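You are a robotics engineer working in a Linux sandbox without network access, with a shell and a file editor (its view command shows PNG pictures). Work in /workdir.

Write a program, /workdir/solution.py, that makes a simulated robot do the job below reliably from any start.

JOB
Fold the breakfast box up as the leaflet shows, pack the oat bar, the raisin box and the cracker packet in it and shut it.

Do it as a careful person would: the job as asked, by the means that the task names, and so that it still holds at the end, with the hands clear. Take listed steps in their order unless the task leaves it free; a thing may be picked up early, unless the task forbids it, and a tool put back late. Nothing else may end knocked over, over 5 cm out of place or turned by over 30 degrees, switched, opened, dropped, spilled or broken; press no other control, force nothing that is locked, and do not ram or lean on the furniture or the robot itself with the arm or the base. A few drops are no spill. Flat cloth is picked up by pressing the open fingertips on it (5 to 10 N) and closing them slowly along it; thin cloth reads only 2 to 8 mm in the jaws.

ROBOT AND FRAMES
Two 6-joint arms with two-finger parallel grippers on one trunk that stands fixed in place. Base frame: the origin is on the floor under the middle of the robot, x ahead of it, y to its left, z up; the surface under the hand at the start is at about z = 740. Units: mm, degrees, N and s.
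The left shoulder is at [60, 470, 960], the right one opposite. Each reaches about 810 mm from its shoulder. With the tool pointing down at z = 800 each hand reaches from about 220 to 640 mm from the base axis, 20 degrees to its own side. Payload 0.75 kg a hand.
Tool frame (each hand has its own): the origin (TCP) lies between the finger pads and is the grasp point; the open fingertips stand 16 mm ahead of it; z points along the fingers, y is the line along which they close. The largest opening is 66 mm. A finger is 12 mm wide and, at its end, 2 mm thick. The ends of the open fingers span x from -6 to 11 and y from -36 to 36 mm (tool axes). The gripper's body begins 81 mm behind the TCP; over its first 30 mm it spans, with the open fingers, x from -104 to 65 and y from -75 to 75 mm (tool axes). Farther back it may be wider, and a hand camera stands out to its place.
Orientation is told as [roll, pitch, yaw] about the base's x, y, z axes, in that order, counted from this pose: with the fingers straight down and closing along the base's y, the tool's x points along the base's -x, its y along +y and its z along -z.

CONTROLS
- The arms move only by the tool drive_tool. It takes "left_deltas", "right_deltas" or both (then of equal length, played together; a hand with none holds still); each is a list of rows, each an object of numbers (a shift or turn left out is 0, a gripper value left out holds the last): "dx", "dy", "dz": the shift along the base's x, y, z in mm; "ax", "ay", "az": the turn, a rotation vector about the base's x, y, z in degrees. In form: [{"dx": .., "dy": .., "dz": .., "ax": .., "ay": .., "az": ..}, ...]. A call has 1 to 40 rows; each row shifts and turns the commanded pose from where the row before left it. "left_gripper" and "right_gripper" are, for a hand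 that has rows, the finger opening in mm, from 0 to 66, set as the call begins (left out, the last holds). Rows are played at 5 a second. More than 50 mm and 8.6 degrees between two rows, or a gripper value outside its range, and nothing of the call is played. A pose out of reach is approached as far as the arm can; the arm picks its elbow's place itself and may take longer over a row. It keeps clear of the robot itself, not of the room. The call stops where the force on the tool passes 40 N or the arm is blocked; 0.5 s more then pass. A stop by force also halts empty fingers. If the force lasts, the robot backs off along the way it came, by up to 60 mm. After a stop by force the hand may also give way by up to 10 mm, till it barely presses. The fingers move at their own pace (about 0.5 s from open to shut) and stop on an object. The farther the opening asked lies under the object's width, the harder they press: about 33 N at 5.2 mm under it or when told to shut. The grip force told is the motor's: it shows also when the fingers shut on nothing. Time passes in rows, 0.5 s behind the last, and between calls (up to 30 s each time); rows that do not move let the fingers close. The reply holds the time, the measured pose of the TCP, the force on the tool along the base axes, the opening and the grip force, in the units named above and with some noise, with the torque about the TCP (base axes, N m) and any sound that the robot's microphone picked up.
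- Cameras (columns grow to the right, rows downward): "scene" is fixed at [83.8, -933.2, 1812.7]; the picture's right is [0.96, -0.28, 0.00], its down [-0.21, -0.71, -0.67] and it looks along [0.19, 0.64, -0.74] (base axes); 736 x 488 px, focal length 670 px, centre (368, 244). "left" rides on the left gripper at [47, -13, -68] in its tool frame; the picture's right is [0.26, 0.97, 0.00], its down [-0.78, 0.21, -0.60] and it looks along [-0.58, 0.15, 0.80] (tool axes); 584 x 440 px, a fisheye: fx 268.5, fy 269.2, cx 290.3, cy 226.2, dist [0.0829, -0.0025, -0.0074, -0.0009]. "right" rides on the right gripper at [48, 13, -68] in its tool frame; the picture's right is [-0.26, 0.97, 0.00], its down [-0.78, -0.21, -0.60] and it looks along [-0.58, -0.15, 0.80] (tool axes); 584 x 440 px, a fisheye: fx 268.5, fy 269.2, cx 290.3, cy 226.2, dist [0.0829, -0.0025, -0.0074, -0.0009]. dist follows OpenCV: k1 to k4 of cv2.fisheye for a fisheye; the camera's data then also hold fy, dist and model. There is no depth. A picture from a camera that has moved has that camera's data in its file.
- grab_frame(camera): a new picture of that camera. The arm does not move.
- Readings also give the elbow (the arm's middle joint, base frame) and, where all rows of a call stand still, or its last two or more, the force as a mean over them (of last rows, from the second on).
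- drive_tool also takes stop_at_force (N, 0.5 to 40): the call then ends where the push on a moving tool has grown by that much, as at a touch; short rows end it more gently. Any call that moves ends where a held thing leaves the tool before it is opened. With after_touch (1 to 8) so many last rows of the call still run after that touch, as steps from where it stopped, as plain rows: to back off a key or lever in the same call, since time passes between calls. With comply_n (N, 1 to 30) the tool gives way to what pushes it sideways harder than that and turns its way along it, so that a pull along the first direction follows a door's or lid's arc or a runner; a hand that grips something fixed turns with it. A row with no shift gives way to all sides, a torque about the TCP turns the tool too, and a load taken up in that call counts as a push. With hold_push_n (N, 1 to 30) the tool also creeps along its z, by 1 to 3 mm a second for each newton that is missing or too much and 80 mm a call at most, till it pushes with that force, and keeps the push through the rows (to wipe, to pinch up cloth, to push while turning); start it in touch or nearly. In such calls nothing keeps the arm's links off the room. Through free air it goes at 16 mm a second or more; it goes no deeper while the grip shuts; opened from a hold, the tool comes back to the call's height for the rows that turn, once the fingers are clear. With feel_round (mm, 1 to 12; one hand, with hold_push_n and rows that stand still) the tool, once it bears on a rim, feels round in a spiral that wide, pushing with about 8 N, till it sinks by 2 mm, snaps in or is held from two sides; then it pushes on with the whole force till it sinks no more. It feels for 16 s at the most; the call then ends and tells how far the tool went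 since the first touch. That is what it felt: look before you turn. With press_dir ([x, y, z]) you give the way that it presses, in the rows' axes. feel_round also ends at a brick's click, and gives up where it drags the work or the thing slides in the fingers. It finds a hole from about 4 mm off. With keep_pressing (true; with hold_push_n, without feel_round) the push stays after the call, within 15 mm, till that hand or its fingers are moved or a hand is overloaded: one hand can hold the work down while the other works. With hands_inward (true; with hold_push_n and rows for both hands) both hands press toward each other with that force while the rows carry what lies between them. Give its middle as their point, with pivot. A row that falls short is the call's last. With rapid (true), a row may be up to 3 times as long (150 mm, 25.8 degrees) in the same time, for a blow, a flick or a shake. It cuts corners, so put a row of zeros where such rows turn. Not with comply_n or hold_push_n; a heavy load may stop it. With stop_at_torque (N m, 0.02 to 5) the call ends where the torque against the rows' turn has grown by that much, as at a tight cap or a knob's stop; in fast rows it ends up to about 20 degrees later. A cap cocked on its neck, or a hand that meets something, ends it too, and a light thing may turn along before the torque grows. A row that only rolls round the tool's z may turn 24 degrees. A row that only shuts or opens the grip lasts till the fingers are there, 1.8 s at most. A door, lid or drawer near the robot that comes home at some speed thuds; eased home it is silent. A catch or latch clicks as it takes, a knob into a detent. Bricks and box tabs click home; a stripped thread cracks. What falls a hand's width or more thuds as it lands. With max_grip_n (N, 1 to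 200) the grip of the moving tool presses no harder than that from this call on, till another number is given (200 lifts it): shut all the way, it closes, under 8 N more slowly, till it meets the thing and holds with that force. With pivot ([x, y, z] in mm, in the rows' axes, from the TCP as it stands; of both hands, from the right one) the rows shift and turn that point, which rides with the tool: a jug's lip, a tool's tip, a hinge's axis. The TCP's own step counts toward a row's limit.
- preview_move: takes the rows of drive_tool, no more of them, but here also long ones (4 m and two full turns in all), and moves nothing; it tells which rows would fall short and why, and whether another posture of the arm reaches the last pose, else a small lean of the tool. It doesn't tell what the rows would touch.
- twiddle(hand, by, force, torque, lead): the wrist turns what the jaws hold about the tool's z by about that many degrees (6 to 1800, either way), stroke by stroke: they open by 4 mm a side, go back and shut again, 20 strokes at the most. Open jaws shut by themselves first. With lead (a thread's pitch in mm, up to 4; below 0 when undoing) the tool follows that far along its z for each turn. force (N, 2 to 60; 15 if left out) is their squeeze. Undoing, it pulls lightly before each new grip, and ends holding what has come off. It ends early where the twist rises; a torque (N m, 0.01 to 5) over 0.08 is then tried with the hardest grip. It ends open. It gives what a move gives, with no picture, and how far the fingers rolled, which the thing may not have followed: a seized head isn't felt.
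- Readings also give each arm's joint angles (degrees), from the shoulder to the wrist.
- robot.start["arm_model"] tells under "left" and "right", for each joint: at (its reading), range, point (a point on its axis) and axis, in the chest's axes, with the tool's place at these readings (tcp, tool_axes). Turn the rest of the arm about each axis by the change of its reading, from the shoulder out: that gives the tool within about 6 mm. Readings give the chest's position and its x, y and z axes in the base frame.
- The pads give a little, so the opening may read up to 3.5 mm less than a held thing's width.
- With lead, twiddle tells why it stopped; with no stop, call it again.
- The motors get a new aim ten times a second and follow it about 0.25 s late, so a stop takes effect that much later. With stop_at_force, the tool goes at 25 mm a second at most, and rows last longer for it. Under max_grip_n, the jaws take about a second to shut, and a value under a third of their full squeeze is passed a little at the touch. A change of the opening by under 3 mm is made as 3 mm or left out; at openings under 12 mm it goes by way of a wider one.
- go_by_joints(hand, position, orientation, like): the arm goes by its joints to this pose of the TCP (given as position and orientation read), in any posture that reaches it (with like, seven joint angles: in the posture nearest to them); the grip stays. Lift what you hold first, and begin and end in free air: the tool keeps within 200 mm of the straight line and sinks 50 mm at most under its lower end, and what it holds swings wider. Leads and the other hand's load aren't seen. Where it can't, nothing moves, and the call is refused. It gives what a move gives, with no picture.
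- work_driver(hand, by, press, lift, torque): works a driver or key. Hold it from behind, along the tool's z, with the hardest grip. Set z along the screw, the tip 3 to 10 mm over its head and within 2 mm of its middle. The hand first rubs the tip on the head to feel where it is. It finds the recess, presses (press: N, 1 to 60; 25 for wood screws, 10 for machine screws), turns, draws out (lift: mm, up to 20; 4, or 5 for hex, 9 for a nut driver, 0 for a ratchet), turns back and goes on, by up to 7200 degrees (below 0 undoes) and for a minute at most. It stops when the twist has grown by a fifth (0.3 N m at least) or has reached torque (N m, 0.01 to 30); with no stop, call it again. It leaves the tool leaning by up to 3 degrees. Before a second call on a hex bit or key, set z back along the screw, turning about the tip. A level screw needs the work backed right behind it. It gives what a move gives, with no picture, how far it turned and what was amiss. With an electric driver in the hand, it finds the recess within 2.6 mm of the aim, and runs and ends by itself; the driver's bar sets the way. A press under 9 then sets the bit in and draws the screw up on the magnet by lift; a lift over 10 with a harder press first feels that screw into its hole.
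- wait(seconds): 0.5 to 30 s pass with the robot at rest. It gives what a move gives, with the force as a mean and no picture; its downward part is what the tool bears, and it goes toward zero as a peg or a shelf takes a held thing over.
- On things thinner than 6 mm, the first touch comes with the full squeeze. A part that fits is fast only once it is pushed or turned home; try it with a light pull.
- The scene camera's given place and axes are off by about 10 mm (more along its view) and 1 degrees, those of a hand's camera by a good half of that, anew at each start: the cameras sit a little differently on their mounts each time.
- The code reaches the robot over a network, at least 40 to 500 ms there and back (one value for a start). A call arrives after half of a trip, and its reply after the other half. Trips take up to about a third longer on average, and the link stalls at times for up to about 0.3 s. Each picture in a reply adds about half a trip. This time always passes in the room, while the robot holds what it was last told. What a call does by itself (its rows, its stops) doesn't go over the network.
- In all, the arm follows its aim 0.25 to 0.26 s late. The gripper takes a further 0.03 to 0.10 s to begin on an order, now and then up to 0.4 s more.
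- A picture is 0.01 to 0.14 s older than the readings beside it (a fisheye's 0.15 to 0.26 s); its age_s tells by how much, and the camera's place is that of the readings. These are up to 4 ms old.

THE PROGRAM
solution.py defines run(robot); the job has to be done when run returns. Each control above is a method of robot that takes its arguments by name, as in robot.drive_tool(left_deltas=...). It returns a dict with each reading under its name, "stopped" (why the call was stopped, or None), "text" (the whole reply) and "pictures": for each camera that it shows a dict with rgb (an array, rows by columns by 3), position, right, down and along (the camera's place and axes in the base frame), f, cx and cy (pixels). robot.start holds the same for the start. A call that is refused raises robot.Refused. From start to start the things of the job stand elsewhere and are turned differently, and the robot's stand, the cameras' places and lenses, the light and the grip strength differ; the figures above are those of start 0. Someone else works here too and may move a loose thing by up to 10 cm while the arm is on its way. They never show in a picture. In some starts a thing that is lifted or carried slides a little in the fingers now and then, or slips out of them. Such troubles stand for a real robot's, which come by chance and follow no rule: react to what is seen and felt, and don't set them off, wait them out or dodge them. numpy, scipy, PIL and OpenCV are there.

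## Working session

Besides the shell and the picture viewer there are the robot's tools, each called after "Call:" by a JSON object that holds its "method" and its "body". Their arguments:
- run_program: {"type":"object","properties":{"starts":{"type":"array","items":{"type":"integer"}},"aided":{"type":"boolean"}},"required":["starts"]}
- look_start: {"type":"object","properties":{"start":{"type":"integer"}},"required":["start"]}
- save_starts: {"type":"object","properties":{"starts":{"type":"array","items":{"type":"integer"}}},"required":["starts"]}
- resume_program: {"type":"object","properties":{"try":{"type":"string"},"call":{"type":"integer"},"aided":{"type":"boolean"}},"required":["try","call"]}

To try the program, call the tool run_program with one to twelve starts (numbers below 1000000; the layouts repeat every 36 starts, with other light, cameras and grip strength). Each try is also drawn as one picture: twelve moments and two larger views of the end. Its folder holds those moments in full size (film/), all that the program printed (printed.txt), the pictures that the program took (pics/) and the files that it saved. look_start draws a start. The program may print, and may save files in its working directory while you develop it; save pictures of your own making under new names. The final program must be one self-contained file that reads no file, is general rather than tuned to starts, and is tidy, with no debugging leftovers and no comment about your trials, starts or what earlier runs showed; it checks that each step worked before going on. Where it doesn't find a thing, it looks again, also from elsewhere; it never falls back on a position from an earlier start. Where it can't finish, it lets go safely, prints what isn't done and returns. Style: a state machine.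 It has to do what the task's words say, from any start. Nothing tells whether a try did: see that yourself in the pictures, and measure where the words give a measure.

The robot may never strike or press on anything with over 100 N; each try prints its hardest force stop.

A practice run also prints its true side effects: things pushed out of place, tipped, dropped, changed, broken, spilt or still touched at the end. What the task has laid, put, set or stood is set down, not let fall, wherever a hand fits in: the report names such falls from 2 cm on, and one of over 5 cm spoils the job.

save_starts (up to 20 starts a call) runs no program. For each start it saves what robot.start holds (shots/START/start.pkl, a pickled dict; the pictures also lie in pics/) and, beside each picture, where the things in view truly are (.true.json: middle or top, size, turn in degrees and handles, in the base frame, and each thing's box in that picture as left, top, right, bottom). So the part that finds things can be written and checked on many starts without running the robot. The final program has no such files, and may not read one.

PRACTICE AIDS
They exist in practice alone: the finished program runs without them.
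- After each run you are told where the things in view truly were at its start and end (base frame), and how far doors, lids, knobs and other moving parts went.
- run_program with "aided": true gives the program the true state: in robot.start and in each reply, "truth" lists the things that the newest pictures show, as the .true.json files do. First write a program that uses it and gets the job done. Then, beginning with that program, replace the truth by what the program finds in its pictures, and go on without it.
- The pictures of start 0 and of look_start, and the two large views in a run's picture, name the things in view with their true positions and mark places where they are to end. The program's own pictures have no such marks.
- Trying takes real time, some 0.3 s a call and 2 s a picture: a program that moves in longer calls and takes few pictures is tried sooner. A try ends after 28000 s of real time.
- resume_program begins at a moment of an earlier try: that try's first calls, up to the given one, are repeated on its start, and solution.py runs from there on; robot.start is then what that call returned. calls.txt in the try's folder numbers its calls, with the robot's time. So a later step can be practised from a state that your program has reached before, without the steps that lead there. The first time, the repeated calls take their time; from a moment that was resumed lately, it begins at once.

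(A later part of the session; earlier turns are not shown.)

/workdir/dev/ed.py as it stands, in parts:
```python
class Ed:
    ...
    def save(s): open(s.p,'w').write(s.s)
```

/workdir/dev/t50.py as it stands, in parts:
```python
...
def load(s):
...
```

```bash
cd /workdir; python3 - <<'P'
import glob,json,re
import numpy as np
from PIL import Image, ImageDraw
rows=[]
for s in range(26,36):
    d=f'runs/139_start{s}'
    calls=[l.split() for l in open(d+'/calls.txt') if l[0].isdigit()]
    grabs=[i for i,c in enumerate(calls) if c[3]=='grab_frame']
    pics=sorted(glob.glob(d+'/pics/*.json'),key=lambda f:int(f.split('/')[-1].split('_')[0]))[3:]
    C=[json.load(open(p)) for p in pics]
    row=[]
    for k in range(1,len(pics)-1):
        a,b=np.array(C[k-1]['position']),np.array(C[k]['position'])
        if 'left' in pics[k] and 'left' in pics[k-1] and np.linalg.norm(a[:2]-b[:2])<22 and 25<a[2]-b[2]<45 and b[2]<880:
            t=[float(c[1]) for c in calls[grabs[k]:grabs[k+1]]]
            print(s,calls[grabs[k]][0],'t%d'%t[0],np.diff(t).round(1).tolist())
            row.append(pics[k+1][:-5]+'.png')
    rows.append(row)
M=Image.new('RGB',(180*7,135*10))
for j,row in enumerate(rows):
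    for i,f in enumerate(row[:7]):
        im=Image.open(f).convert('RGB').crop((112,60,472,330)).resize((180,135)); ImageDraw.Draw(im).text((2,2),str(26+j),fill=(255,0,0)); M.paste(im,(180*i,135*j))
M.save('pics/setdowns.png')
P
```

```text
26 309 t597 [1.9, 1.7, 3.5, 1.2, 1.5, 1.1, 1.3, 2.1]
26 510 t963 [2.0, 1.9, 7.2, 1.3, 1.5, 1.1, 1.4, 3.1]
26 529 t1002 [1.9, 2.2, 3.5, 1.3, 1.5, 1.0, 1.3, 3.4]
26 548 t1034 [1.9, 1.8, 3.9, 1.3, 1.5, 1.1, 1.4, 3.3]
27 23 t41 [2.0, 1.8, 4.3, 1.3, 1.5, 1.2, 1.4, 2.2]
27 39 t67 [2.1, 1.6, 2.2, 1.1, 1.7, 1.1, 1.4, 2.0]
27 375 t745 [2.1, 1.8, 4.4, 1.3, 1.6, 1.2, 1.4, 2.0]
27 551 t1072 [2.0, 1.6, 3.6, 1.4, 1.6, 1.2, 1.4, 3.4]
27 570 t1105 [2.0, 2.2, 4.3, 1.3, 1.7, 1.1, 1.4, 3.6]
27 589 t1139 [2.1, 1.4, 6.0, 1.4, 1.6, 1.0, 1.4, 3.4]
28 23 t34 [1.8, 1.8, 2.2, 2.0, 1.0, 1.0, 1.2, 1.0, 1.8, 1.0, 1.0]
28 46 t62 [1.8, 1.6, 2.4, 1.0, 1.4, 1.0, 1.2, 1.9]
28 372 t646 [1.8, 1.8, 3.0, 1.0, 1.4, 0.8, 1.2, 2.0]
28 555 t943 [1.0, 2.0, 0.8, 1.4, 5.0]
28 569 t962 [1.8, 1.6, 3.0, 1.2, 1.4, 0.8, 1.2, 3.0]
28 588 t991 [1.8, 1.7, 4.0, 1.2, 1.4, 1.0, 1.2, 3.2]
28 607 t1024 [1.7, 1.4, 3.6, 1.0, 1.0, 1.0, 1.2, 1.0, 1.4, 1.0, 1.3, 5.2]
29 23 t43 [2.1, 2.0, 3.8, 1.2, 1.6, 1.2, 1.4, 2.0]
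29 39 t68 [2.1, 2.0, 2.5, 1.4, 1.2, 1.4, 1.2, 2.2]
29 55 t90 [2.0, 2.0, 2.0, 1.2, 1.6, 1.2, 1.3, 2.2]
29 365 t709 [2.0, 2.0, 2.8, 1.2, 1.6, 1.2, 1.4, 2.2]
29 541 t1037 [2.0, 2.0, 3.0, 1.4, 1.6, 2.0, 1.4, 3.2]
29 560 t1070 [2.0, 2.0, 3.3, 3.4, 1.2, 1.0, 3.4]
29 582 t1110 [2.0, 2.0, 4.0, 1.4, 1.6, 1.2, 1.4, 3.4]
29 601 t1143 [2.1, 1.8, 4.0, 1.4, 1.6, 1.1, 1.4, 3.4]
30 23 t37 [1.8, 1.8, 7.3, 1.0, 1.0, 1.4, 1.0, 1.2, 1.8, 1.0]
30 382 t682 [1.8, 1.8, 2.8, 1.0, 1.5, 0.8, 1.2, 2.0]
30 563 t977 [1.7, 1.8, 2.8, 1.2, 1.4, 1.0, 1.2, 3.0]
30 582 t1005 [1.7, 2.2, 4.1, 1.2, 1.5, 0.9, 1.2, 3.3]
30 601 t1039 [1.7, 1.6, 3.2, 1.2, 1.4, 0.8, 1.2, 5.9]
31 23 t37 [1.9, 1.8, 2.3, 1.0, 1.5, 0.9, 1.2, 2.1]
31 39 t57 [1.9, 1.5, 3.6, 1.1, 1.4, 1.1, 1.3, 1.9]
31 582 t1040 [1.8, 1.7, 2.8, 1.3, 1.4, 1.1, 1.3, 3.1]
31 601 t1070 [1.8, 1.9, 4.4, 1.3, 1.4, 0.9, 1.3, 3.3]
31 620 t1102 [1.8, 1.5, 6.0, 1.3, 1.4, 1.1, 1.2, 3.3]
32 23 t34 [1.7, 1.5, 0.8, 1.4, 1.8]
32 36 t49 [1.8, 1.4, 2.1, 1.0, 1.4, 1.8, 1.2, 2.0]
32 52 t69 [1.7, 1.8, 2.4, 1.0, 1.4, 1.0, 1.1, 2.2]
32 388 t665 [1.8, 1.6, 3.4, 1.0, 1.5, 0.9, 1.2, 3.8]
32 566 t959 [1.8, 1.6, 6.0, 1.2, 1.3, 1.2, 1.2, 3.0]
32 585 t990 [1.8, 1.8, 3.7, 1.2, 1.4, 1.8, 1.2, 3.2]
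32 604 t1020 [1.7, 1.4, 3.8, 1.1, 1.4, 1.8, 1.2, 3.0]
33 23 t39 [1.9, 1.7, 4.3, 1.0, 1.5, 1.0, 1.3, 2.1]
33 39 t63 [1.8, 1.9, 3.3, 1.1, 1.5, 1.0, 1.3, 1.9]
33 55 t87 [1.8, 1.5, 2.8, 1.2, 1.4, 1.1, 1.3, 6.7]
33 534 t973 [1.9, 1.5, 2.8, 1.3, 1.5, 1.9, 1.2, 3.1]
33 553 t1003 [1.8, 1.7, 4.1, 1.2, 1.5, 1.0, 1.3, 3.3]
33 572 t1034 [1.9, 1.4, 5.7, 1.2, 1.5, 1.9, 1.3, 3.1]
34 30 t43 [1.9, 1.9, 3.9, 1.1, 1.4, 1.1, 1.3, 2.6]
34 46 t67 [1.9, 1.9, 2.7, 1.1, 1.5, 1.1, 1.3, 1.9]
34 62 t88 [1.9, 1.7, 2.5, 1.1, 1.6, 1.1, 1.2, 1.9]
34 513 t931 [2.0, 2.1, 2.9, 1.3, 1.5, 1.1, 1.3, 3.1]
34 532 t962 [1.9, 1.9, 3.9, 1.3, 1.5, 0.9, 1.4, 3.3]
34 551 t993 [2.0, 1.8, 6.1, 1.3, 1.5, 0.9, 1.3, 3.3]
35 23 t37 [1.7, 1.8, 3.8, 1.0, 1.4, 1.0, 1.1, 2.0]
35 39 t58 [1.8, 2.1, 4.0, 1.0, 1.4, 0.8, 1.2, 5.2]
35 371 t651 [1.8, 1.4, 4.0, 1.0, 1.4, 0.9, 1.2, 1.8]
35 547 t939 [1.7, 1.8, 2.8, 1.2, 1.4, 1.0, 1.2, 3.0]
35 566 t969 [1.7, 1.8, 2.4, 1.2, 1.4, 0.9, 1.2, 3.4]
35 585 t996 [1.8, 1.5, 6.1, 1.1, 1.4, 0.8, 1.2, 3.2]
```

View /workdir/pics/setdowns.png

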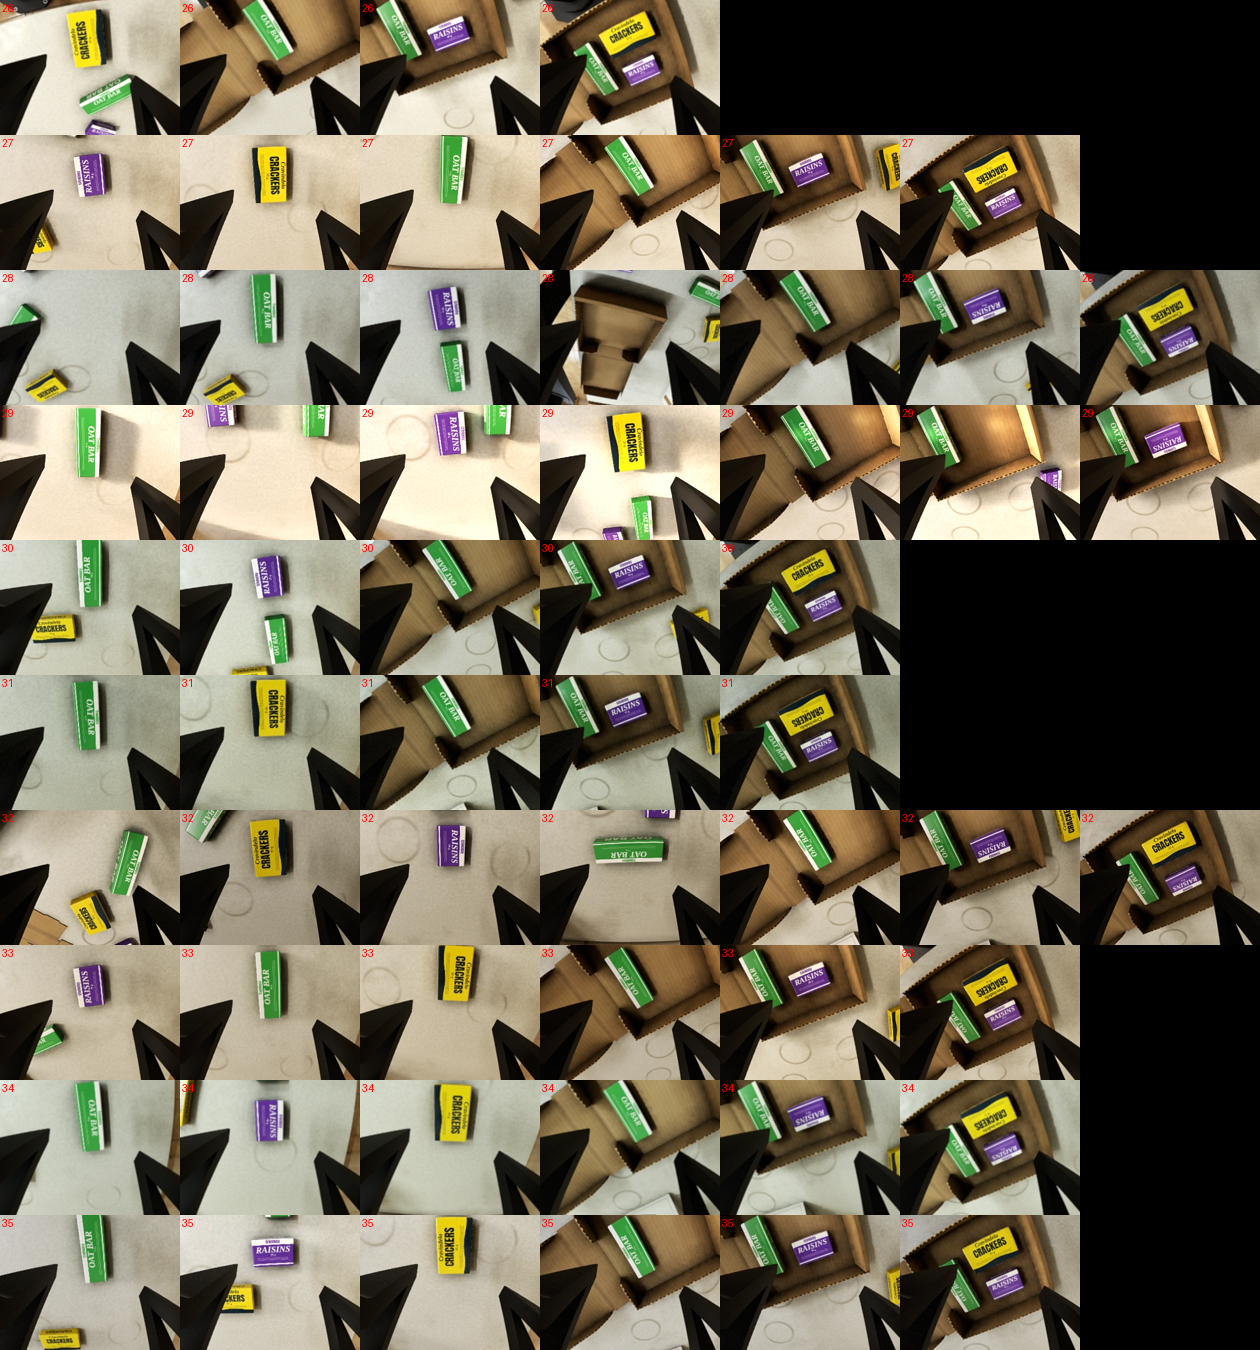

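Call:
{"method": "run_program", "body": {"starts": [1001,2002,3003,4004,5005,6006,7007,8008,9009,10010]}}

```text
start 1001: the program ran to its end; ended at 1164 s after 626 calls; force stops 0; side effects: none; picture: runs/140_start1001/film.png
truly, at the start (base frame, mm): breakfast box middle [395.0, -95.0, 741.0], turned -180.0 degrees; oat bar middle [291.0, 124.0, 750.0], turned 31.0 degrees; breakfast box inside top [395.0, -97.0, 743.0], turned -180.0 degrees; raisin box middle [463.0, 186.0, 749.0], turned -11.0 degrees; cracker packet middle [384.0, 322.0, 750.0], turned -44.0 degrees; breakfast box right side middle [274.0, -95.0, 741.0], turned to 0.0 degrees (shut 90.0, open 0.0); breakfast box front wall middle [395.0, 31.0, 741.0], turned to -0.0 degrees (shut 90.0, open 0.0); breakfast box right front ear middle [274.0, 32.0, 741.0], turned to -0.0 degrees (shut 90.0, open 0.0); breakfast box wall top middle [394.0, 58.0, 741.0], turned to 0.0 degrees (shut 90.0, open 0.0); breakfast box back wall middle [396.0, -221.0, 741.0], turned to -0.0 degrees (shut 90.0, open 0.0); breakfast box inner wall middle [394.0, 85.0, 741.0], turned to 0.0 degrees (shut 90.0, open 0.0); breakfast box right back ear middle [275.0, -221.0, 741.0], turned to 0.0 degrees (shut 90.0, open 0.0); breakfast box left side middle [516.0, -95.0, 741.0], turned to 0.0 degrees (shut 90.0, open 0.0); breakfast box left front ear middle [515.0, 33.0, 741.0], turned to -0.0 degrees (shut 90.0, open 0.0); breakfast box left back ear middle [516.0, -220.0, 741.0], turned to 0.0 degrees (shut 90.0, open 0.0); breakfast box lid middle [396.0, -341.0, 741.0], turned to 0.0 degrees (shut 90.0, open 0.0)
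truly, at the end (base frame, mm): breakfast box wall top middle [375.0, 277.0, 790.0], turned to 80.4 degrees (shut 90.0, open 0.0); breakfast box front wall middle [375.0, 280.0, 766.0], turned to 89.5 degrees (shut 90.0, open 0.0); breakfast box inner wall middle [375.0, 273.0, 767.0], turned to 98.6 degrees (shut 90.0, open 0.0); breakfast box back wall middle [370.0, 76.0, 766.0], turned to 87.5 degrees (shut 90.0, open 0.0); breakfast box lid middle [372.0, 171.0, 786.0], turned to 94.4 degrees (shut 90.0, open 0.0); breakfast box left side middle [469.0, 176.0, 766.0], turned to 89.7 degrees (shut 90.0, open 0.0); breakfast box right side middle [276.0, 181.0, 766.0], turned to 90.7 degrees (shut 90.0, open 0.0)
truly, parts that move: breakfast box right side turns from 90 (shut) to 0 (open) degrees: 0 at the start, 0 to 161 on the way, 90.7 at the end; breakfast box front wall turns from 90 (shut) to 0 (open) degrees: -0 at the start, -0.1 to 90.6 on the way, 89.5 at the end; breakfast box right front ear turns from 90 (shut) to 0 (open) degrees: -0 at the start, -78.5 to 164.8 on the way, 89.6 at the end; breakfast box wall top turns from 90 (shut) to 0 (open) degrees: 0 at the start, -1.5 to 103.1 on the way, 80.4 at the end; breakfast box back wall turns from 90 (shut) to 0 (open) degrees: -0 at the start, -0.5 to 90.5 on the way, 87.5 at the end; breakfast box inner wall turns from 90 (shut) to 0 (open) degrees: 0 at the start, 0 to 110.9 on the way, 98.6 at the end; breakfast box right back ear turns from 90 (shut) to 0 (open) degrees: 0 at the start, -78.5 to 166.4 on the way, 89.5 at the end; breakfast box left side turns from 90 (shut) to 0 (open) degrees: 0 at the start, 0 to 160.7 on the way, 89.7 at the end
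The box is folded, packed and shut.

start 2002: the program ran to its end; ended at 1487 s after 689 calls; force stops 0; side effects: none; picture: runs/140_start2002/film.png
truly, at the start (base frame, mm): breakfast box middle [440.0, -198.0, 741.0], turned -158.0 degrees; oat bar middle [327.0, 44.0, 750.0], turned -77.0 degrees; breakfast box inside top [441.0, -200.0, 743.0], turned -158.0 degrees; raisin box middle [397.0, 304.0, 749.0], turned -75.0 degrees; cracker packet middle [449.0, 90.0, 750.0], turned 11.0 degrees; breakfast box right side middle [328.0, -244.0, 741.0], turned to 0.0 degrees (shut 90.0, open 0.0); breakfast box right front ear middle [280.0, -126.0, 741.0], turned to -0.0 degrees (shut 90.0, open 0.0); breakfast box front wall middle [393.0, -82.0, 741.0], turned to -0.0 degrees (shut 90.0, open 0.0); breakfast box wall top middle [382.0, -56.0, 741.0], turned to 0.0 degrees (shut 90.0, open 0.0); breakfast box right back ear middle [376.0, -360.0, 741.0], turned to 0.0 degrees (shut 90.0, open 0.0); breakfast box inner wall middle [372.0, -31.0, 741.0], turned to 0.0 degrees (shut 90.0, open 0.0); breakfast box back wall middle [488.0, -315.0, 741.0], turned to -0.0 degrees (shut 90.0, open 0.0); breakfast box left side middle [552.0, -153.0, 741.0], turned to 0.0 degrees (shut 90.0, open 0.0); breakfast box left front ear middle [504.0, -35.0, 741.0], turned to -0.0 degrees (shut 90.0, open 0.0); breakfast box left back ear middle [599.0, -269.0, 741.0], turned to 0.0 degrees (shut 90.0, open 0.0); breakfast box right lid wing middle [432.0, -471.0, 741.0], turned to 0.0 degrees (shut 90.0, open 0.0)
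truly, at the end (base frame, mm): breakfast box wall top middle [391.0, 261.0, 790.0], turned to 82.3 degrees (shut 90.0, open 0.0); breakfast box front wall middle [391.0, 264.0, 766.0], turned to 89.5 degrees (shut 90.0, open 0.0); breakfast box inner wall middle [391.0, 257.0, 767.0], turned to 98.1 degrees (shut 90.0, open 0.0); breakfast box lid flap middle [390.0, 253.0, 763.0], turned to 83.8 degrees (shut 90.0, open 0.0); breakfast box back wall middle [379.0, 60.0, 766.0], turned to 87.5 degrees (shut 90.0, open 0.0); breakfast box lid middle [385.0, 155.0, 786.0], turned to 94.4 degrees (shut 90.0, open 0.0); breakfast box left side middle [481.0, 157.0, 766.0], turned to 90.4 degrees (shut 90.0, open 0.0); breakfast box right lid wing middle [295.0, 163.0, 767.0], turned to 96.4 degrees (shut 90.0, open 0.0); breakfast box right side middle [289.0, 168.0, 766.0], turned to 91.1 degrees (shut 90.0, open 0.0)
truly, parts that move: breakfast box right side turns from 90 (shut) to 0 (open) degrees: 0 at the start, 0 to 161.6 on the way, 91.1 at the end; breakfast box right front ear turns from 90 (shut) to 0 (open) degrees: -0 at the start, -78.9 to 165.2 on the way, 89.6 at the end; breakfast box front wall turns from 90 (shut) to 0 (open) degrees: -0 at the start, -0.2 to 90.6 on the way, 89.5 at the end; breakfast box wall top turns from 90 (shut) to 0 (open) degrees: 0 at the start, -0.9 to 98.3 on the way, 82.3 at the end; breakfast box right back ear turns from 90 (shut) to 0 (open) degrees: 0 at the start, -78.9 to 166.9 on the way, 89.5 at the end; breakfast box inner wall turns from 90 (shut) to 0 (open) degrees: 0 at the start, -0.1 to 111.1 on the way, 98.1 at the end; breakfast box back wall turns from 90 (shut) to 0 (open) degrees: -0 at the start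, -0.6 to 90.5 on the way, 87.5 at the end; breakfast box left side turns from 90 (shut) to 0 (open) degrees: 0 at the start, 0 to 161.2 on the way, 90.4 at the end
The box is folded, packed and shut.

start 3003: the program ran to its end; ended at 1053 s after 618 calls; force stops 0; side effects: none; picture: runs/140_start3003/film.png
truly, at the start (base frame, mm): breakfast box middle [320.0, -187.0, 741.0], turned -177.0 degrees; oat bar middle [451.0, 228.0, 750.0], turned 112.0 degrees; breakfast box inside top [320.0, -189.0, 743.0], turned -177.0 degrees; raisin box middle [300.0, 144.0, 749.0], turned -66.0 degrees; cracker packet middle [478.0, 47.0, 750.0], turned -96.0 degrees; breakfast box left side middle [440.0, -181.0, 741.0], turned to 0.0 degrees (shut 90.0, open 0.0); breakfast box inner wall middle [311.0, -7.0, 741.0], turned to 0.0 degrees (shut 90.0, open 0.0); breakfast box wall top middle [313.0, -34.0, 741.0], turned to 0.0 degrees (shut 90.0, open 0.0); breakfast box front wall middle [314.0, -61.0, 741.0], turned to -0.0 degrees (shut 90.0, open 0.0); breakfast box left front ear middle [434.0, -54.0, 741.0], turned to -0.0 degrees (shut 90.0, open 0.0); breakfast box back wall middle [326.0, -313.0, 741.0], turned to -0.0 degrees (shut 90.0, open 0.0); breakfast box left back ear middle [446.0, -306.0, 741.0], turned to 0.0 degrees (shut 90.0, open 0.0); breakfast box right side middle [199.0, -193.0, 741.0], turned to 0.0 degrees (shut 90.0, open 0.0); breakfast box right front ear middle [193.0, -65.0, 741.0], turned to -0.0 degrees (shut 90.0, open 0.0); breakfast box right back ear middle [205.0, -318.0, 741.0], turned to 0.0 degrees (shut 90.0, open 0.0); breakfast box lid middle [331.0, -433.0, 741.0], turned to 0.0 degrees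 (shut 90.0, open 0.0)
truly, at the end (base frame, mm): breakfast box wall top middle [375.0, 279.0, 790.0], turned to 81.4 degrees (shut 90.0, open 0.0); breakfast box front wall middle [375.0, 282.0, 766.0], turned to 89.5 degrees (shut 90.0, open 0.0); breakfast box inner wall middle [375.0, 275.0, 767.0], turned to 97.7 degrees (shut 90.0, open 0.0); breakfast box lid flap middle [375.0, 270.0, 763.0], turned to 85.3 degrees (shut 90.0, open 0.0); breakfast box back wall middle [373.0, 77.0, 766.0], turned to 87.5 degrees (shut 90.0, open 0.0); breakfast box lid middle [374.0, 173.0, 786.0], turned to 94.4 degrees (shut 90.0, open 0.0); breakfast box left side middle [470.0, 179.0, 766.0], turned to 89.9 degrees (shut 90.0, open 0.0); breakfast box right lid wing middle [284.0, 176.0, 767.0], turned to 96.9 degrees (shut 90.0, open 0.0); breakfast box right side middle [278.0, 181.0, 766.0], turned to 91.2 degrees (shut 90.0, open 0.0)
truly, parts that move: breakfast box left side turns from 90 (shut) to 0 (open) degrees: 0 at the start, 0 to 159.4 on the way, 89.9 at the end; breakfast box inner wall turns from 90 (shut) to 0 (open) degrees: 0 at the start, 0 to 111.1 on the way, 97.7 at the end; breakfast box wall top turns from 90 (shut) to 0 (open) degrees: 0 at the start, -0.2 to 101.5 on the way, 81.4 at the end; breakfast box front wall turns from 90 (shut) to 0 (open) degrees: -0 at the start, -0.2 to 90.6 on the way, 89.5 at the end; breakfast box left front ear turns from 90 (shut) to 0 (open) degrees: -0 at the start, -70 to 164.8 on the way, 89.6 at the end; breakfast box back wall turns from 90 (shut) to 0 (open) degrees: -0 at the start, -0.9 to 90.5 on the way, 87.5 at the end; breakfast box left back ear turns from 90 (shut) to 0 (open) degrees: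 0 at the start, -70.1 to 168.2 on the way, 89.4 at the end; breakfast box right side turns from 90 (shut) to 0 (open) degrees: 0 at the start, 0 to 161.3 on the way, 91.2 at the end
Setback at moving the packets aside: a finger has come down on the cracker packet
The box is folded, packed and shut.

start 4004: the program ran to its end; ended at 1156 s after 597 calls; force stops 0; side effects: none; picture: runs/140_start4004/film.png
truly, at the start (base frame, mm): breakfast box middle [383.0, -159.0, 741.0], turned -160.0 degrees; oat bar middle [528.0, 174.0, 750.0], turned 154.0 degrees; breakfast box inside top [384.0, -160.0, 743.0], turned -160.0 degrees; raisin box middle [526.0, 34.0, 749.0], turned 112.0 degrees; cracker packet middle [361.0, 187.0, 750.0], turned 11.0 degrees; breakfast box right side middle [270.0, -201.0, 741.0], turned to 0.0 degrees (shut 90.0, open 0.0); breakfast box back wall middle [427.0, -276.0, 741.0], turned to -0.0 degrees (shut 90.0, open 0.0); breakfast box left side middle [496.0, -116.0, 741.0], turned to 0.0 degrees (shut 90.0, open 0.0); breakfast box front wall middle [339.0, -41.0, 741.0], turned to -0.0 degrees (shut 90.0, open 0.0); breakfast box wall top middle [330.0, -15.0, 741.0], turned to 0.0 degrees (shut 90.0, open 0.0); breakfast box right back ear middle [314.0, -318.0, 741.0], turned to 0.0 degrees (shut 90.0, open 0.0); breakfast box right front ear middle [226.0, -81.0, 741.0], turned to -0.0 degrees (shut 90.0, open 0.0); breakfast box left back ear middle [540.0, -234.0, 741.0], turned to 0.0 degrees (shut 90.0, open 0.0); breakfast box left front ear middle [452.0, 3.0, 741.0], turned to -0.0 degrees (shut 90.0, open 0.0); breakfast box inner wall middle [321.0, 10.0, 741.0], turned to 0.0 degrees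 (shut 90.0, open 0.0); breakfast box lid middle [469.0, -389.0, 741.0], turned to 0.0 degrees (shut 90.0, open 0.0)
truly, at the end (base frame, mm): breakfast box inside top [370.0, 173.0, 743.0], turned 179.0 degrees; breakfast box wall top middle [371.0, 273.0, 790.0], turned to 80.3 degrees (shut 90.0, open 0.0); breakfast box front wall middle [371.0, 277.0, 766.0], turned to 89.5 degrees (shut 90.0, open 0.0); breakfast box inner wall middle [371.0, 270.0, 767.0], turned to 98.8 degrees (shut 90.0, open 0.0); breakfast box back wall middle [368.0, 72.0, 766.0], turned to 87.5 degrees (shut 90.0, open 0.0); breakfast box lid middle [370.0, 168.0, 786.0], turned to 94.4 degrees (shut 90.0, open 0.0); breakfast box left side middle [466.0, 173.0, 766.0], turned to 90.8 degrees (shut 90.0, open 0.0); breakfast box right lid wing middle [280.0, 172.0, 767.0], turned to 96.3 degrees (shut 90.0, open 0.0); breakfast box right side middle [274.0, 177.0, 766.0], turned to 91.4 degrees (shut 90.0, open 0.0)
truly, parts that move: breakfast box right side turns from 90 (shut) to 0 (open) degrees: 0 at the start, 0 to 161.4 on the way, 91.4 at the end; breakfast box back wall turns from 90 (shut) to 0 (open) degrees: -0 at the start, -0.5 to 90.5 on the way, 87.5 at the end; breakfast box left side turns from 90 (shut) to 0 (open) degrees: 0 at the start, 0 to 160.3 on the way, 90.8 at the end; breakfast box front wall turns from 90 (shut) to 0 (open) degrees: -0 at the start, -0.2 to 90.6 on the way, 89.5 at the end; breakfast box wall top turns from 90 (shut) to 0 (open) degrees: 0 at the start, -0.2 to 98.1 on the way, 80.3 at the end; breakfast box right back ear turns from 90 (shut) to 0 (open) degrees: 0 at the start, -78.8 to 165.6 on the way, 89.5 at the end; breakfast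 box right front ear turns from 90 (shut) to 0 (open) degrees: -0 at the start, -78.9 to 163.8 on the way, 89.6 at the end; breakfast box left back ear turns from 90 (shut) to 0 (open) degrees: 0 at the start, -75.8 to 166.3 on the way, 89.5 at the end
The box is folded, packed and shut.

start 5005: the program ran to its end; ended at 1146 s after 606 calls; force stops 1, the hardest at 40 N; side effects: none; picture: runs/140_start5005/film.png
truly, at the start (base frame, mm): breakfast box middle [297.0, -42.0, 741.0], turned 159.0 degrees; oat bar middle [374.0, 444.0, 750.0], turned -178.0 degrees; breakfast box inside top [296.0, -44.0, 743.0], turned 159.0 degrees; raisin box middle [284.0, 334.0, 749.0], turned -128.0 degrees; cracker packet middle [483.0, 199.0, 750.0], turned -100.0 degrees; breakfast box front wall middle [342.0, 75.0, 741.0], turned to -0.0 degrees (shut 90.0, open 0.0); breakfast box right side middle [184.0, 1.0, 741.0], turned to 0.0 degrees (shut 90.0, open 0.0); breakfast box wall top middle [352.0, 101.0, 741.0], turned to -0.0 degrees (shut 90.0, open 0.0); breakfast box right front ear middle [231.0, 120.0, 741.0], turned to -0.0 degrees (shut 90.0, open 0.0); breakfast box inner wall middle [362.0, 126.0, 741.0], turned to 0.0 degrees (shut 90.0, open 0.0); breakfast box left side middle [409.0, -86.0, 741.0], turned to 0.0 degrees (shut 90.0, open 0.0); breakfast box left front ear middle [455.0, 33.0, 741.0], turned to -0.0 degrees (shut 90.0, open 0.0); breakfast box back wall middle [251.0, -159.0, 741.0], turned to -0.0 degrees (shut 90.0, open 0.0); breakfast box left back ear middle [364.0, -202.0, 741.0], turned to 0.0 degrees (shut 90.0, open 0.0); breakfast box lid middle [208.0, -272.0, 741.0], turned to 0.0 degrees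 (shut 90.0, open 0.0); breakfast box left lid wing middle [310.0, -315.0, 741.0], turned to 0.0 degrees (shut 90.0, open 0.0)
truly, at the end (base frame, mm): breakfast box wall top middle [376.0, 262.0, 790.0], turned to 79.8 degrees (shut 90.0, open 0.0); breakfast box front wall middle [376.0, 265.0, 766.0], turned to 89.5 degrees (shut 90.0, open 0.0); breakfast box inner wall middle [376.0, 258.0, 767.0], turned to 99.2 degrees (shut 90.0, open 0.0); breakfast box back wall middle [373.0, 61.0, 766.0], turned to 87.5 degrees (shut 90.0, open 0.0); breakfast box lid middle [375.0, 157.0, 786.0], turned to 94.4 degrees (shut 90.0, open 0.0); breakfast box left side middle [472.0, 162.0, 766.0], turned to 89.6 degrees (shut 90.0, open 0.0); breakfast box right side middle [279.0, 165.0, 766.0], turned to 91.1 degrees (shut 90.0, open 0.0); leaflet middle [700.0, -85.0, 873.0], turned -74.0 degrees
truly, parts that move: breakfast box front wall turns from 90 (shut) to 0 (open) degrees: -0 at the start, -0.2 to 90.6 on the way, 89.5 at the end; breakfast box right side turns from 90 (shut) to 0 (open) degrees: 0 at the start, 0 to 161 on the way, 91.1 at the end; breakfast box wall top turns from 90 (shut) to 0 (open) degrees: -0 at the start, -0.6 to 97 on the way, 79.8 at the end; breakfast box right front ear turns from 90 (shut) to 0 (open) degrees: -0 at the start, -78.5 to 166.5 on the way, 89.6 at the end; breakfast box inner wall turns from 90 (shut) to 0 (open) degrees: 0 at the start, 0 to 110.3 on the way, 99.2 at the end; breakfast box left side turns from 90 (shut) to 0 (open) degrees: 0 at the start, 0 to 160.8 on the way, 89.6 at the end; breakfast box left front ear turns from 90 (shut) to 0 (open) degrees: -0 at the start, -77.8 to 166.5 on the way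, 89.6 at the end; breakfast box back wall turns from 90 (shut) to 0 (open) degrees: -0 at the start, -0.5 to 90.5 on the way, 87.5 at the end
Setback at the side walls: stopped in row 6 (right hand): the force on the tool passed its limit at 40 N (the readings are from after the stop); the commanded pose is now the measured one
The box is folded, packed and shut.

start 6006: the program ran to its end; ended at 1267 s after 691 calls; force stops 0; side effects: none; picture: runs/140_start6006/film.png
truly, at the start (base frame, mm): breakfast box middle [457.0, -132.0, 741.0], turned 147.0 degrees; oat bar middle [351.0, 88.0, 750.0], turned 55.0 degrees; breakfast box inside top [456.0, -134.0, 743.0], turned 147.0 degrees; raisin box middle [362.0, 288.0, 749.0], turned -142.0 degrees; cracker packet middle [568.0, 273.0, 750.0], turned 91.0 degrees; breakfast box right side middle [355.0, -67.0, 741.0], turned to 0.0 degrees (shut 90.0, open 0.0); breakfast box right back ear middle [288.0, -173.0, 741.0], turned to 0.0 degrees (shut 90.0, open 0.0); breakfast box right front ear middle [424.0, 40.0, 741.0], turned to -0.0 degrees (shut 90.0, open 0.0); breakfast box back wall middle [390.0, -238.0, 741.0], turned to -0.0 degrees (shut 90.0, open 0.0); breakfast box front wall middle [525.0, -26.0, 741.0], turned to -0.0 degrees (shut 90.0, open 0.0); breakfast box wall top middle [539.0, -3.0, 741.0], turned to -0.0 degrees (shut 90.0, open 0.0); breakfast box right lid wing middle [230.0, -283.0, 741.0], turned to 0.0 degrees (shut 90.0, open 0.0); breakfast box inner wall middle [554.0, 20.0, 741.0], turned to 0.0 degrees (shut 90.0, open 0.0); breakfast box left side middle [559.0, -197.0, 741.0], turned to 0.0 degrees (shut 90.0, open 0.0); breakfast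 box lid middle [325.0, -340.0, 741.0], turned to 0.0 degrees (shut 90.0, open 0.0); breakfast box left back ear middle [491.0, -303.0, 741.0], turned to 0.0 degrees (shut 90.0, open 0.0)
truly, at the end (base frame, mm): breakfast box wall top middle [392.0, 263.0, 790.0], turned to 79.7 degrees (shut 90.0, open 0.0); breakfast box front wall middle [393.0, 266.0, 766.0], turned to 89.5 degrees (shut 90.0, open 0.0); breakfast box inner wall middle [392.0, 259.0, 767.0], turned to 99.4 degrees (shut 90.0, open 0.0); breakfast box lid flap middle [392.0, 255.0, 763.0], turned to 85.3 degrees (shut 90.0, open 0.0); breakfast box back wall middle [378.0, 62.0, 766.0], turned to 87.5 degrees (shut 90.0, open 0.0); breakfast box lid middle [385.0, 158.0, 786.0], turned to 94.4 degrees (shut 90.0, open 0.0); breakfast box left side middle [482.0, 158.0, 766.0], turned to 89.6 degrees (shut 90.0, open 0.0); breakfast box right side middle [289.0, 171.0, 766.0], turned to 90.9 degrees (shut 90.0, open 0.0)
truly, parts that move: breakfast box right side turns from 90 (shut) to 0 (open) degrees: 0 at the start, 0 to 161.1 on the way, 90.9 at the end; breakfast box right back ear turns from 90 (shut) to 0 (open) degrees: 0 at the start, -78.6 to 166.4 on the way, 89.5 at the end; breakfast box right front ear turns from 90 (shut) to 0 (open) degrees: -0 at the start, -78.6 to 165.6 on the way, 89.6 at the end; breakfast box back wall turns from 90 (shut) to 0 (open) degrees: -0 at the start, -0.6 to 90.5 on the way, 87.5 at the end; breakfast box front wall turns from 90 (shut) to 0 (open) degrees: -0 at the start, -0.2 to 90.6 on the way, 89.5 at the end; breakfast box wall top turns from 90 (shut) to 0 (open) degrees: -0 at the start, -0.7 to 98 on the way, 79.7 at the end;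 breakfast box right lid wing turns from 90 (shut) to 0 (open) degrees: 0 at the start, 0 to 172 on the way, 96.4 at the end; breakfast box inner wall turns from 90 (shut) to 0 (open) degrees: 0 at the start, 0 to 110.7 on the way, 99.4 at the end
The box is folded, packed and shut.

start 7007: the program ran to its end; ended at 1114 s after 595 calls; force stops 0; side effects: none; picture: runs/140_start7007/film.png
truly, at the start (base frame, mm): breakfast box middle [286.0, -210.0, 741.0], turned -177.0 degrees; oat bar middle [366.0, 187.0, 750.0], turned -34.0 degrees; breakfast box inside top [286.0, -212.0, 743.0], turned -177.0 degrees; raisin box middle [422.0, 72.0, 749.0], turned -59.0 degrees; cracker packet middle [545.0, 130.0, 750.0], turned 57.0 degrees; breakfast box left side middle [406.0, -204.0, 741.0], turned to 0.0 degrees (shut 90.0, open 0.0); breakfast box left front ear middle [399.0, -77.0, 741.0], turned to -0.0 degrees (shut 90.0, open 0.0); breakfast box left back ear middle [413.0, -329.0, 741.0], turned to 0.0 degrees (shut 90.0, open 0.0); breakfast box front wall middle [279.0, -85.0, 741.0], turned to -0.0 degrees (shut 90.0, open 0.0); breakfast box back wall middle [293.0, -336.0, 741.0], turned to -0.0 degrees (shut 90.0, open 0.0); breakfast box wall top middle [278.0, -57.0, 741.0], turned to 0.0 degrees (shut 90.0, open 0.0); breakfast box inner wall middle [276.0, -31.0, 741.0], turned to 0.0 degrees (shut 90.0, open 0.0); breakfast box right side middle [165.0, -217.0, 741.0], turned to 0.0 degrees (shut 90.0, open 0.0); leaflet middle [670.0, -214.0, 873.0], turned -89.0 degrees; breakfast box right front ear middle [159.0, -90.0, 741.0], turned to -0.0 degrees (shut 90.0, open 0.0); breakfast box right back ear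 middle [172.0, -342.0, 741.0], turned to 0.0 degrees (shut 90.0, open 0.0)
truly, at the end (base frame, mm): breakfast box wall top middle [370.0, 271.0, 790.0], turned to 80.1 degrees (shut 90.0, open 0.0); breakfast box front wall middle [369.0, 274.0, 766.0], turned to 89.5 degrees (shut 90.0, open 0.0); breakfast box inner wall middle [370.0, 267.0, 767.0], turned to 98.9 degrees (shut 90.0, open 0.0); breakfast box back wall middle [375.0, 70.0, 766.0], turned to 87.5 degrees (shut 90.0, open 0.0); breakfast box lid middle [373.0, 165.0, 786.0], turned to 94.4 degrees (shut 90.0, open 0.0); breakfast box left side middle [469.0, 175.0, 766.0], turned to 90.4 degrees (shut 90.0, open 0.0); breakfast box right side middle [276.0, 170.0, 766.0], turned to 91.3 degrees (shut 90.0, open 0.0); leaflet middle [670.0, -214.0, 873.0], turned -89.0 degrees
truly, parts that move: breakfast box left side turns from 90 (shut) to 0 (open) degrees: 0 at the start, 0 to 160.6 on the way, 90.4 at the end; breakfast box left front ear turns from 90 (shut) to 0 (open) degrees: -0 at the start, -76.9 to 164 on the way, 89.6 at the end; breakfast box left back ear turns from 90 (shut) to 0 (open) degrees: 0 at the start, -76.9 to 166.8 on the way, 89.4 at the end; breakfast box front wall turns from 90 (shut) to 0 (open) degrees: -0 at the start, -0.1 to 90.6 on the way, 89.5 at the end; breakfast box back wall turns from 90 (shut) to 0 (open) degrees: -0 at the start, -0.3 to 90.5 on the way, 87.5 at the end; breakfast box wall top turns from 90 (shut) to 0 (open) degrees: 0 at the start, -0.2 to 98.1 on the way, 80.1 at the end; breakfast box inner wall turns from 90 (shut) to 0 (open) degrees: 0 at the start, 0 to 111.3 on the way, 98.9 at the end; breakfast box right side turns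 from 90 (shut) to 0 (open) degrees: 0 at the start, 0 to 161.1 on the way, 91.3 at the end
The box is folded, packed and shut.

start 8008: the program ran to its end; ended at 1104 s after 639 calls; force stops 1, the hardest at 40 N; side effects: none; picture: runs/140_start8008/film.png
truly, at the start (base frame, mm): breakfast box middle [474.0, -218.0, 741.0], turned 175.0 degrees; oat bar middle [379.0, 204.0, 750.0], turned -15.0 degrees; breakfast box inside top [473.0, -220.0, 743.0], turned 175.0 degrees; raisin box middle [301.0, -3.0, 749.0], turned -33.0 degrees; cracker packet middle [620.0, 209.0, 750.0], turned 81.0 degrees; breakfast box right side middle [353.0, -208.0, 741.0], turned to 0.0 degrees (shut 90.0, open 0.0); breakfast box right back ear middle [343.0, -333.0, 741.0], turned to 0.0 degrees (shut 90.0, open 0.0); breakfast box right front ear middle [364.0, -81.0, 741.0], turned to -0.0 degrees (shut 90.0, open 0.0); breakfast box back wall middle [463.0, -344.0, 741.0], turned to -0.0 degrees (shut 90.0, open 0.0); breakfast box front wall middle [484.0, -93.0, 741.0], turned to -0.0 degrees (shut 90.0, open 0.0); breakfast box inner wall middle [489.0, -39.0, 741.0], turned to 0.0 degrees (shut 90.0, open 0.0); breakfast box wall top middle [487.0, -66.0, 741.0], turned to -0.0 degrees (shut 90.0, open 0.0); breakfast box left side middle [594.0, -229.0, 741.0], turned to 0.0 degrees (shut 90.0, open 0.0); breakfast box right lid wing middle [342.0, -458.0, 741.0], turned to 0.0 degrees (shut 90.0, open 0.0); breakfast box left back ear middle [583.0, -354.0, 741.0], turned to 0.0 degrees (shut 90.0, open 0.0); breakfast box lid middle [453.0, -464.0, 741.0], turned to 0.0 degrees (shut 90.0, open 0.0)
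truly, at the end (base frame, mm): breakfast box wall top middle [374.0, 275.0, 790.0], turned to 80.0 degrees (shut 90.0, open 0.0); breakfast box front wall middle [374.0, 278.0, 766.0], turned to 89.5 degrees (shut 90.0, open 0.0); breakfast box inner wall middle [374.0, 271.0, 767.0], turned to 99.0 degrees (shut 90.0, open 0.0); breakfast box lid flap middle [374.0, 267.0, 763.0], turned to 85.3 degrees (shut 90.0, open 0.0); breakfast box back wall middle [366.0, 74.0, 766.0], turned to 87.5 degrees (shut 90.0, open 0.0); breakfast box lid middle [370.0, 170.0, 786.0], turned to 94.4 degrees (shut 90.0, open 0.0); breakfast box left side middle [467.0, 173.0, 766.0], turned to 89.6 degrees (shut 90.0, open 0.0); breakfast box right side middle [274.0, 181.0, 766.0], turned to 91.2 degrees (shut 90.0, open 0.0)
truly, parts that move: breakfast box right side turns from 90 (shut) to 0 (open) degrees: 0 at the start, 0 to 161.3 on the way, 91.2 at the end; breakfast box right back ear turns from 90 (shut) to 0 (open) degrees: 0 at the start, -78.9 to 166.5 on the way, 89.5 at the end; breakfast box right front ear turns from 90 (shut) to 0 (open) degrees: -0 at the start, -78.9 to 163.8 on the way, 89.6 at the end; breakfast box back wall turns from 90 (shut) to 0 (open) degrees: -0 at the start, -0.8 to 90.5 on the way, 87.5 at the end; breakfast box front wall turns from 90 (shut) to 0 (open) degrees: -0 at the start, -0.2 to 90.6 on the way, 89.5 at the end; breakfast box inner wall turns from 90 (shut) to 0 (open) degrees: 0 at the start, 0 to 111.3 on the way, 99 at the end; breakfast box wall top turns from 90 (shut) to 0 (open) degrees: -0 at the start, -1 to 98.1 on the way, 80 at the end; breakfast box left side turns from 90 (shut) to 0 (open) degrees: 0 at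 the start, 0 to 160.7 on the way, 89.6 at the end
Setback at the side walls: stopped in row 6 (right hand): the force on the tool passed its limit at 40 N (the readings are from after the stop); the commanded pose is now the measured one
Setback at packing: the raisin box has been moved
The box is folded, packed and shut.

start 9009: the program ran to its end; ended at 1114 s after 638 calls; force stops 0; side effects: none; picture: runs/140_start9009/film.png
truly, at the start (base frame, mm): breakfast box middle [478.0, 0.0, 741.0], turned -168.0 degrees; oat bar middle [336.0, 332.0, 750.0], turned -125.0 degrees; breakfast box inside top [478.0, -2.0, 743.0], turned -168.0 degrees; raisin box middle [592.0, 311.0, 749.0], turned 118.0 degrees; cracker packet middle [447.0, 304.0, 750.0], turned -109.0 degrees; breakfast box right side middle [360.0, -26.0, 741.0], turned to 0.0 degrees (shut 90.0, open 0.0); breakfast box right front ear middle [333.0, 99.0, 741.0], turned to -0.0 degrees (shut 90.0, open 0.0); breakfast box right back ear middle [387.0, -148.0, 741.0], turned to 0.0 degrees (shut 90.0, open 0.0); breakfast box front wall middle [451.0, 123.0, 741.0], turned to -0.0 degrees (shut 90.0, open 0.0); breakfast box wall top middle [446.0, 149.0, 741.0], turned to 0.0 degrees (shut 90.0, open 0.0); breakfast box inner wall middle [440.0, 176.0, 741.0], turned to 0.0 degrees (shut 90.0, open 0.0); breakfast box back wall middle [504.0, -123.0, 741.0], turned to -0.0 degrees (shut 90.0, open 0.0); breakfast box right lid wing middle [422.0, -268.0, 741.0], turned to 0.0 degrees (shut 90.0, open 0.0); breakfast box left side middle [596.0, 25.0, 741.0], turned to 0.0 degrees (shut 90.0, open 0.0); breakfast box left front ear middle [569.0, 150.0, 741.0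], turned to -0.0 degrees (shut 90.0, open 0.0); breakfast box lid middle [530.0, -241.0, 741.0], turned to 0.0 degrees (shut 90.0, open 0.0)
truly, at the end (base frame, mm): breakfast box wall top middle [381.0, 267.0, 790.0], turned to 79.7 degrees (shut 90.0, open 0.0); breakfast box front wall middle [381.0, 270.0, 766.0], turned to 89.5 degrees (shut 90.0, open 0.0); breakfast box inner wall middle [381.0, 263.0, 767.0], turned to 99.3 degrees (shut 90.0, open 0.0); breakfast box back wall middle [383.0, 66.0, 766.0], turned to 87.5 degrees (shut 90.0, open 0.0); breakfast box lid middle [382.0, 161.0, 786.0], turned to 94.4 degrees (shut 90.0, open 0.0); breakfast box left side middle [479.0, 170.0, 766.0], turned to 89.6 degrees (shut 90.0, open 0.0); breakfast box right side middle [286.0, 167.0, 766.0], turned to 90.4 degrees (shut 90.0, open 0.0); leaflet middle [792.0, -40.0, 873.0], turned -97.0 degrees
truly, parts that move: breakfast box right side turns from 90 (shut) to 0 (open) degrees: 0 at the start, 0 to 148.2 on the way, 90.4 at the end; breakfast box right front ear turns from 90 (shut) to 0 (open) degrees: -0 at the start, -30.6 to 166.6 on the way, 89.6 at the end; breakfast box right back ear turns from 90 (shut) to 0 (open) degrees: 0 at the start, -30.6 to 166.2 on the way, 89.4 at the end; breakfast box front wall turns from 90 (shut) to 0 (open) degrees: -0 at the start, -0.2 to 90.6 on the way, 89.5 at the end; breakfast box wall top turns from 90 (shut) to 0 (open) degrees: 0 at the start, -1 to 98 on the way, 79.7 at the end; breakfast box inner wall turns from 90 (shut) to 0 (open) degrees: 0 at the start, 0 to 109.9 on the way, 99.3 at the end; breakfast box back wall turns from 90 (shut) to 0 (open) degrees: -0 at the start, -0.1 to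 90.5 on the way, 87.5 at the end; breakfast box right lid wing turns from 90 (shut) to 0 (open) degrees: 0 at the start, 0 to 172 on the way, 95.4 at the end
The box is folded, packed and shut.

start 10010: the program ran to its end; ended at 1071 s after 617 calls; force stops 1, the hardest at 40 N; side effects: none; picture: runs/140_start10010/film.png
truly, at the start (base frame, mm): breakfast box middle [403.0, -248.0, 741.0], turned -174.0 degrees; oat bar middle [256.0, 19.0, 750.0], turned -67.0 degrees; breakfast box inside top [403.0, -250.0, 743.0], turned -174.0 degrees; raisin box middle [588.0, 141.0, 749.0], turned -73.0 degrees; cracker packet middle [338.0, 147.0, 750.0], turned -64.0 degrees; breakfast box front wall middle [389.0, -123.0, 741.0], turned to -0.0 degrees (shut 90.0, open 0.0); breakfast box right side middle [283.0, -262.0, 741.0], turned to 0.0 degrees (shut 90.0, open 0.0); breakfast box wall top middle [386.0, -96.0, 741.0], turned to -0.0 degrees (shut 90.0, open 0.0); breakfast box right front ear middle [269.0, -135.0, 741.0], turned to -0.0 degrees (shut 90.0, open 0.0); breakfast box inner wall middle [383.0, -69.0, 741.0], turned to 0.0 degrees (shut 90.0, open 0.0); breakfast box left side middle [523.0, -234.0, 741.0], turned to 0.0 degrees (shut 90.0, open 0.0); breakfast box left front ear middle [509.0, -108.0, 741.0], turned to -0.0 degrees (shut 90.0, open 0.0); breakfast box back wall middle [417.0, -373.0, 741.0], turned to -0.0 degrees (shut 90.0, open 0.0); breakfast box right back ear middle [297.0, -386.0, 741.0], turned to 0.0 degrees (shut 90.0, open 0.0); breakfast box left back ear middle [537.0, -359.0, 741.0], turned to 0.0 degrees (shut 90.0, open 0.0); leaflet middle [688.0, -190.0, 873.0], turned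 -90.0 degrees
truly, at the end (base frame, mm): breakfast box wall top middle [376.0, 274.0, 790.0], turned to 80.5 degrees (shut 90.0, open 0.0); breakfast box front wall middle [376.0, 278.0, 766.0], turned to 89.5 degrees (shut 90.0, open 0.0); breakfast box inner wall middle [376.0, 271.0, 767.0], turned to 98.5 degrees (shut 90.0, open 0.0); breakfast box back wall middle [373.0, 73.0, 766.0], turned to 87.6 degrees (shut 90.0, open 0.0); breakfast box lid middle [375.0, 169.0, 786.0], turned to 94.4 degrees (shut 90.0, open 0.0); breakfast box left side middle [472.0, 175.0, 766.0], turned to 89.5 degrees (shut 90.0, open 0.0); breakfast box right side middle [279.0, 177.0, 766.0], turned to 91.5 degrees (shut 90.0, open 0.0); leaflet middle [688.0, -190.0, 873.0], turned -90.0 degrees
truly, parts that move: breakfast box front wall turns from 90 (shut) to 0 (open) degrees: -0 at the start, -0.3 to 90.6 on the way, 89.5 at the end; breakfast box right side turns from 90 (shut) to 0 (open) degrees: 0 at the start, 0 to 161.4 on the way, 91.5 at the end; breakfast box wall top turns from 90 (shut) to 0 (open) degrees: -0 at the start, -2 to 103.3 on the way, 80.5 at the end; breakfast box right front ear turns from 90 (shut) to 0 (open) degrees: -0 at the start, -78.8 to 167 on the way, 89.6 at the end; breakfast box inner wall turns from 90 (shut) to 0 (open) degrees: 0 at the start, 0 to 110.7 on the way, 98.5 at the end; breakfast box left side turns from 90 (shut) to 0 (open) degrees: 0 at the start, 0 to 160.9 on the way, 89.5 at the end; breakfast box left front ear turns from 90 (shut) to 0 (open) degrees: -0 at the start, -78 to 164.5 on the way, 89.6 at the end; breakfast box back wall turns from 90 (shut) to 0 (open) degrees: -0 at the start, -0.4 to 90.5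 on the way, 87.6 at the end
Setback at the front wall: stopped in row 6 (left hand): the force on the tool passed its limit at 40 N (the readings are from after the stop); the commanded pose is now the measured one
The box is folded, packed and shut.
```

```bash
cd /workdir; python3 - <<'P'
import glob,json,re
import numpy as np
from PIL import Image, ImageDraw
S=[1001*k for k in range(1,11)]
M=Image.new('RGB',(140*11,105*10))
for j,s in enumerate(S):
    d=f'runs/140_start{s}'
    calls=[l.split() for l in open(d+'/calls.txt') if l[0].isdigit()]
    grabs=[i for i,c in enumerate(calls) if c[3]=='grab_frame']
    pics=sorted(glob.glob(d+'/pics/*.json'),key=lambda f:int(f.split('/')[-1].split('_')[0]))[3:]
    C=[json.load(open(p)) for p in pics]
    row=[];odd=[]
    for k in range(1,len(pics)-1):
        a,b=np.array(C[k-1]['position']),np.array(C[k]['position'])
        if 'left' in pics[k] and 'left' in pics[k-1] and np.linalg.norm(a[:2]-b[:2])<22 and 25<a[2]-b[2]<45 and b[2]<880:
            t=np.diff([float(c[1]) for c in calls[grabs[k]:grabs[k+1]]]).round(1).tolist()
            row.append(pics[k+1][:-5]+'.png')
            if len(t)!=8: odd.append((len(row),t))
    print(s,len(row),odd)
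    L=[p[:-5]+'.png' for p in pics if 'left' in p]
    for i,f in list(enumerate(row[:9]))+[(9,L[-3]),(10,L[-1])]:
        im=Image.open(f).convert('RGB').crop((112,50,472,320)).resize((140,105)); ImageDraw.Draw(im).text((2,2),str(s),fill=(255,0,0)); M.paste(im,(140*i,105*j))
M.save('pics/setdowns2.png')
P
cmp solution.py dev/final.py && echo same
```

```text
1001 6 []
2002 6 []
3003 7 [(3, [1.7, 0.8, 1.8, 0.7, 1.4, 3.4])]
4004 6 [(3, [2.0, 2.1, 8.9, 3.8, 1.1, 1.6, 1.5, 1.4, 6.8])]
5005 5 [(4, [2.0, 1.5, 2.4, 3.3, 1.4, 0.9, 3.3])]
6006 5 []
7007 6 []
8008 7 [(5, [0.9, 2.0, 0.8, 1.1, 5.3])]
9009 5 []
10010 5 [(4, [1.7, 1.4, 3.2, 1.0, 1.0, 1.0, 1.2, 1.4, 1.0, 1.2, 5.0])]
same
```

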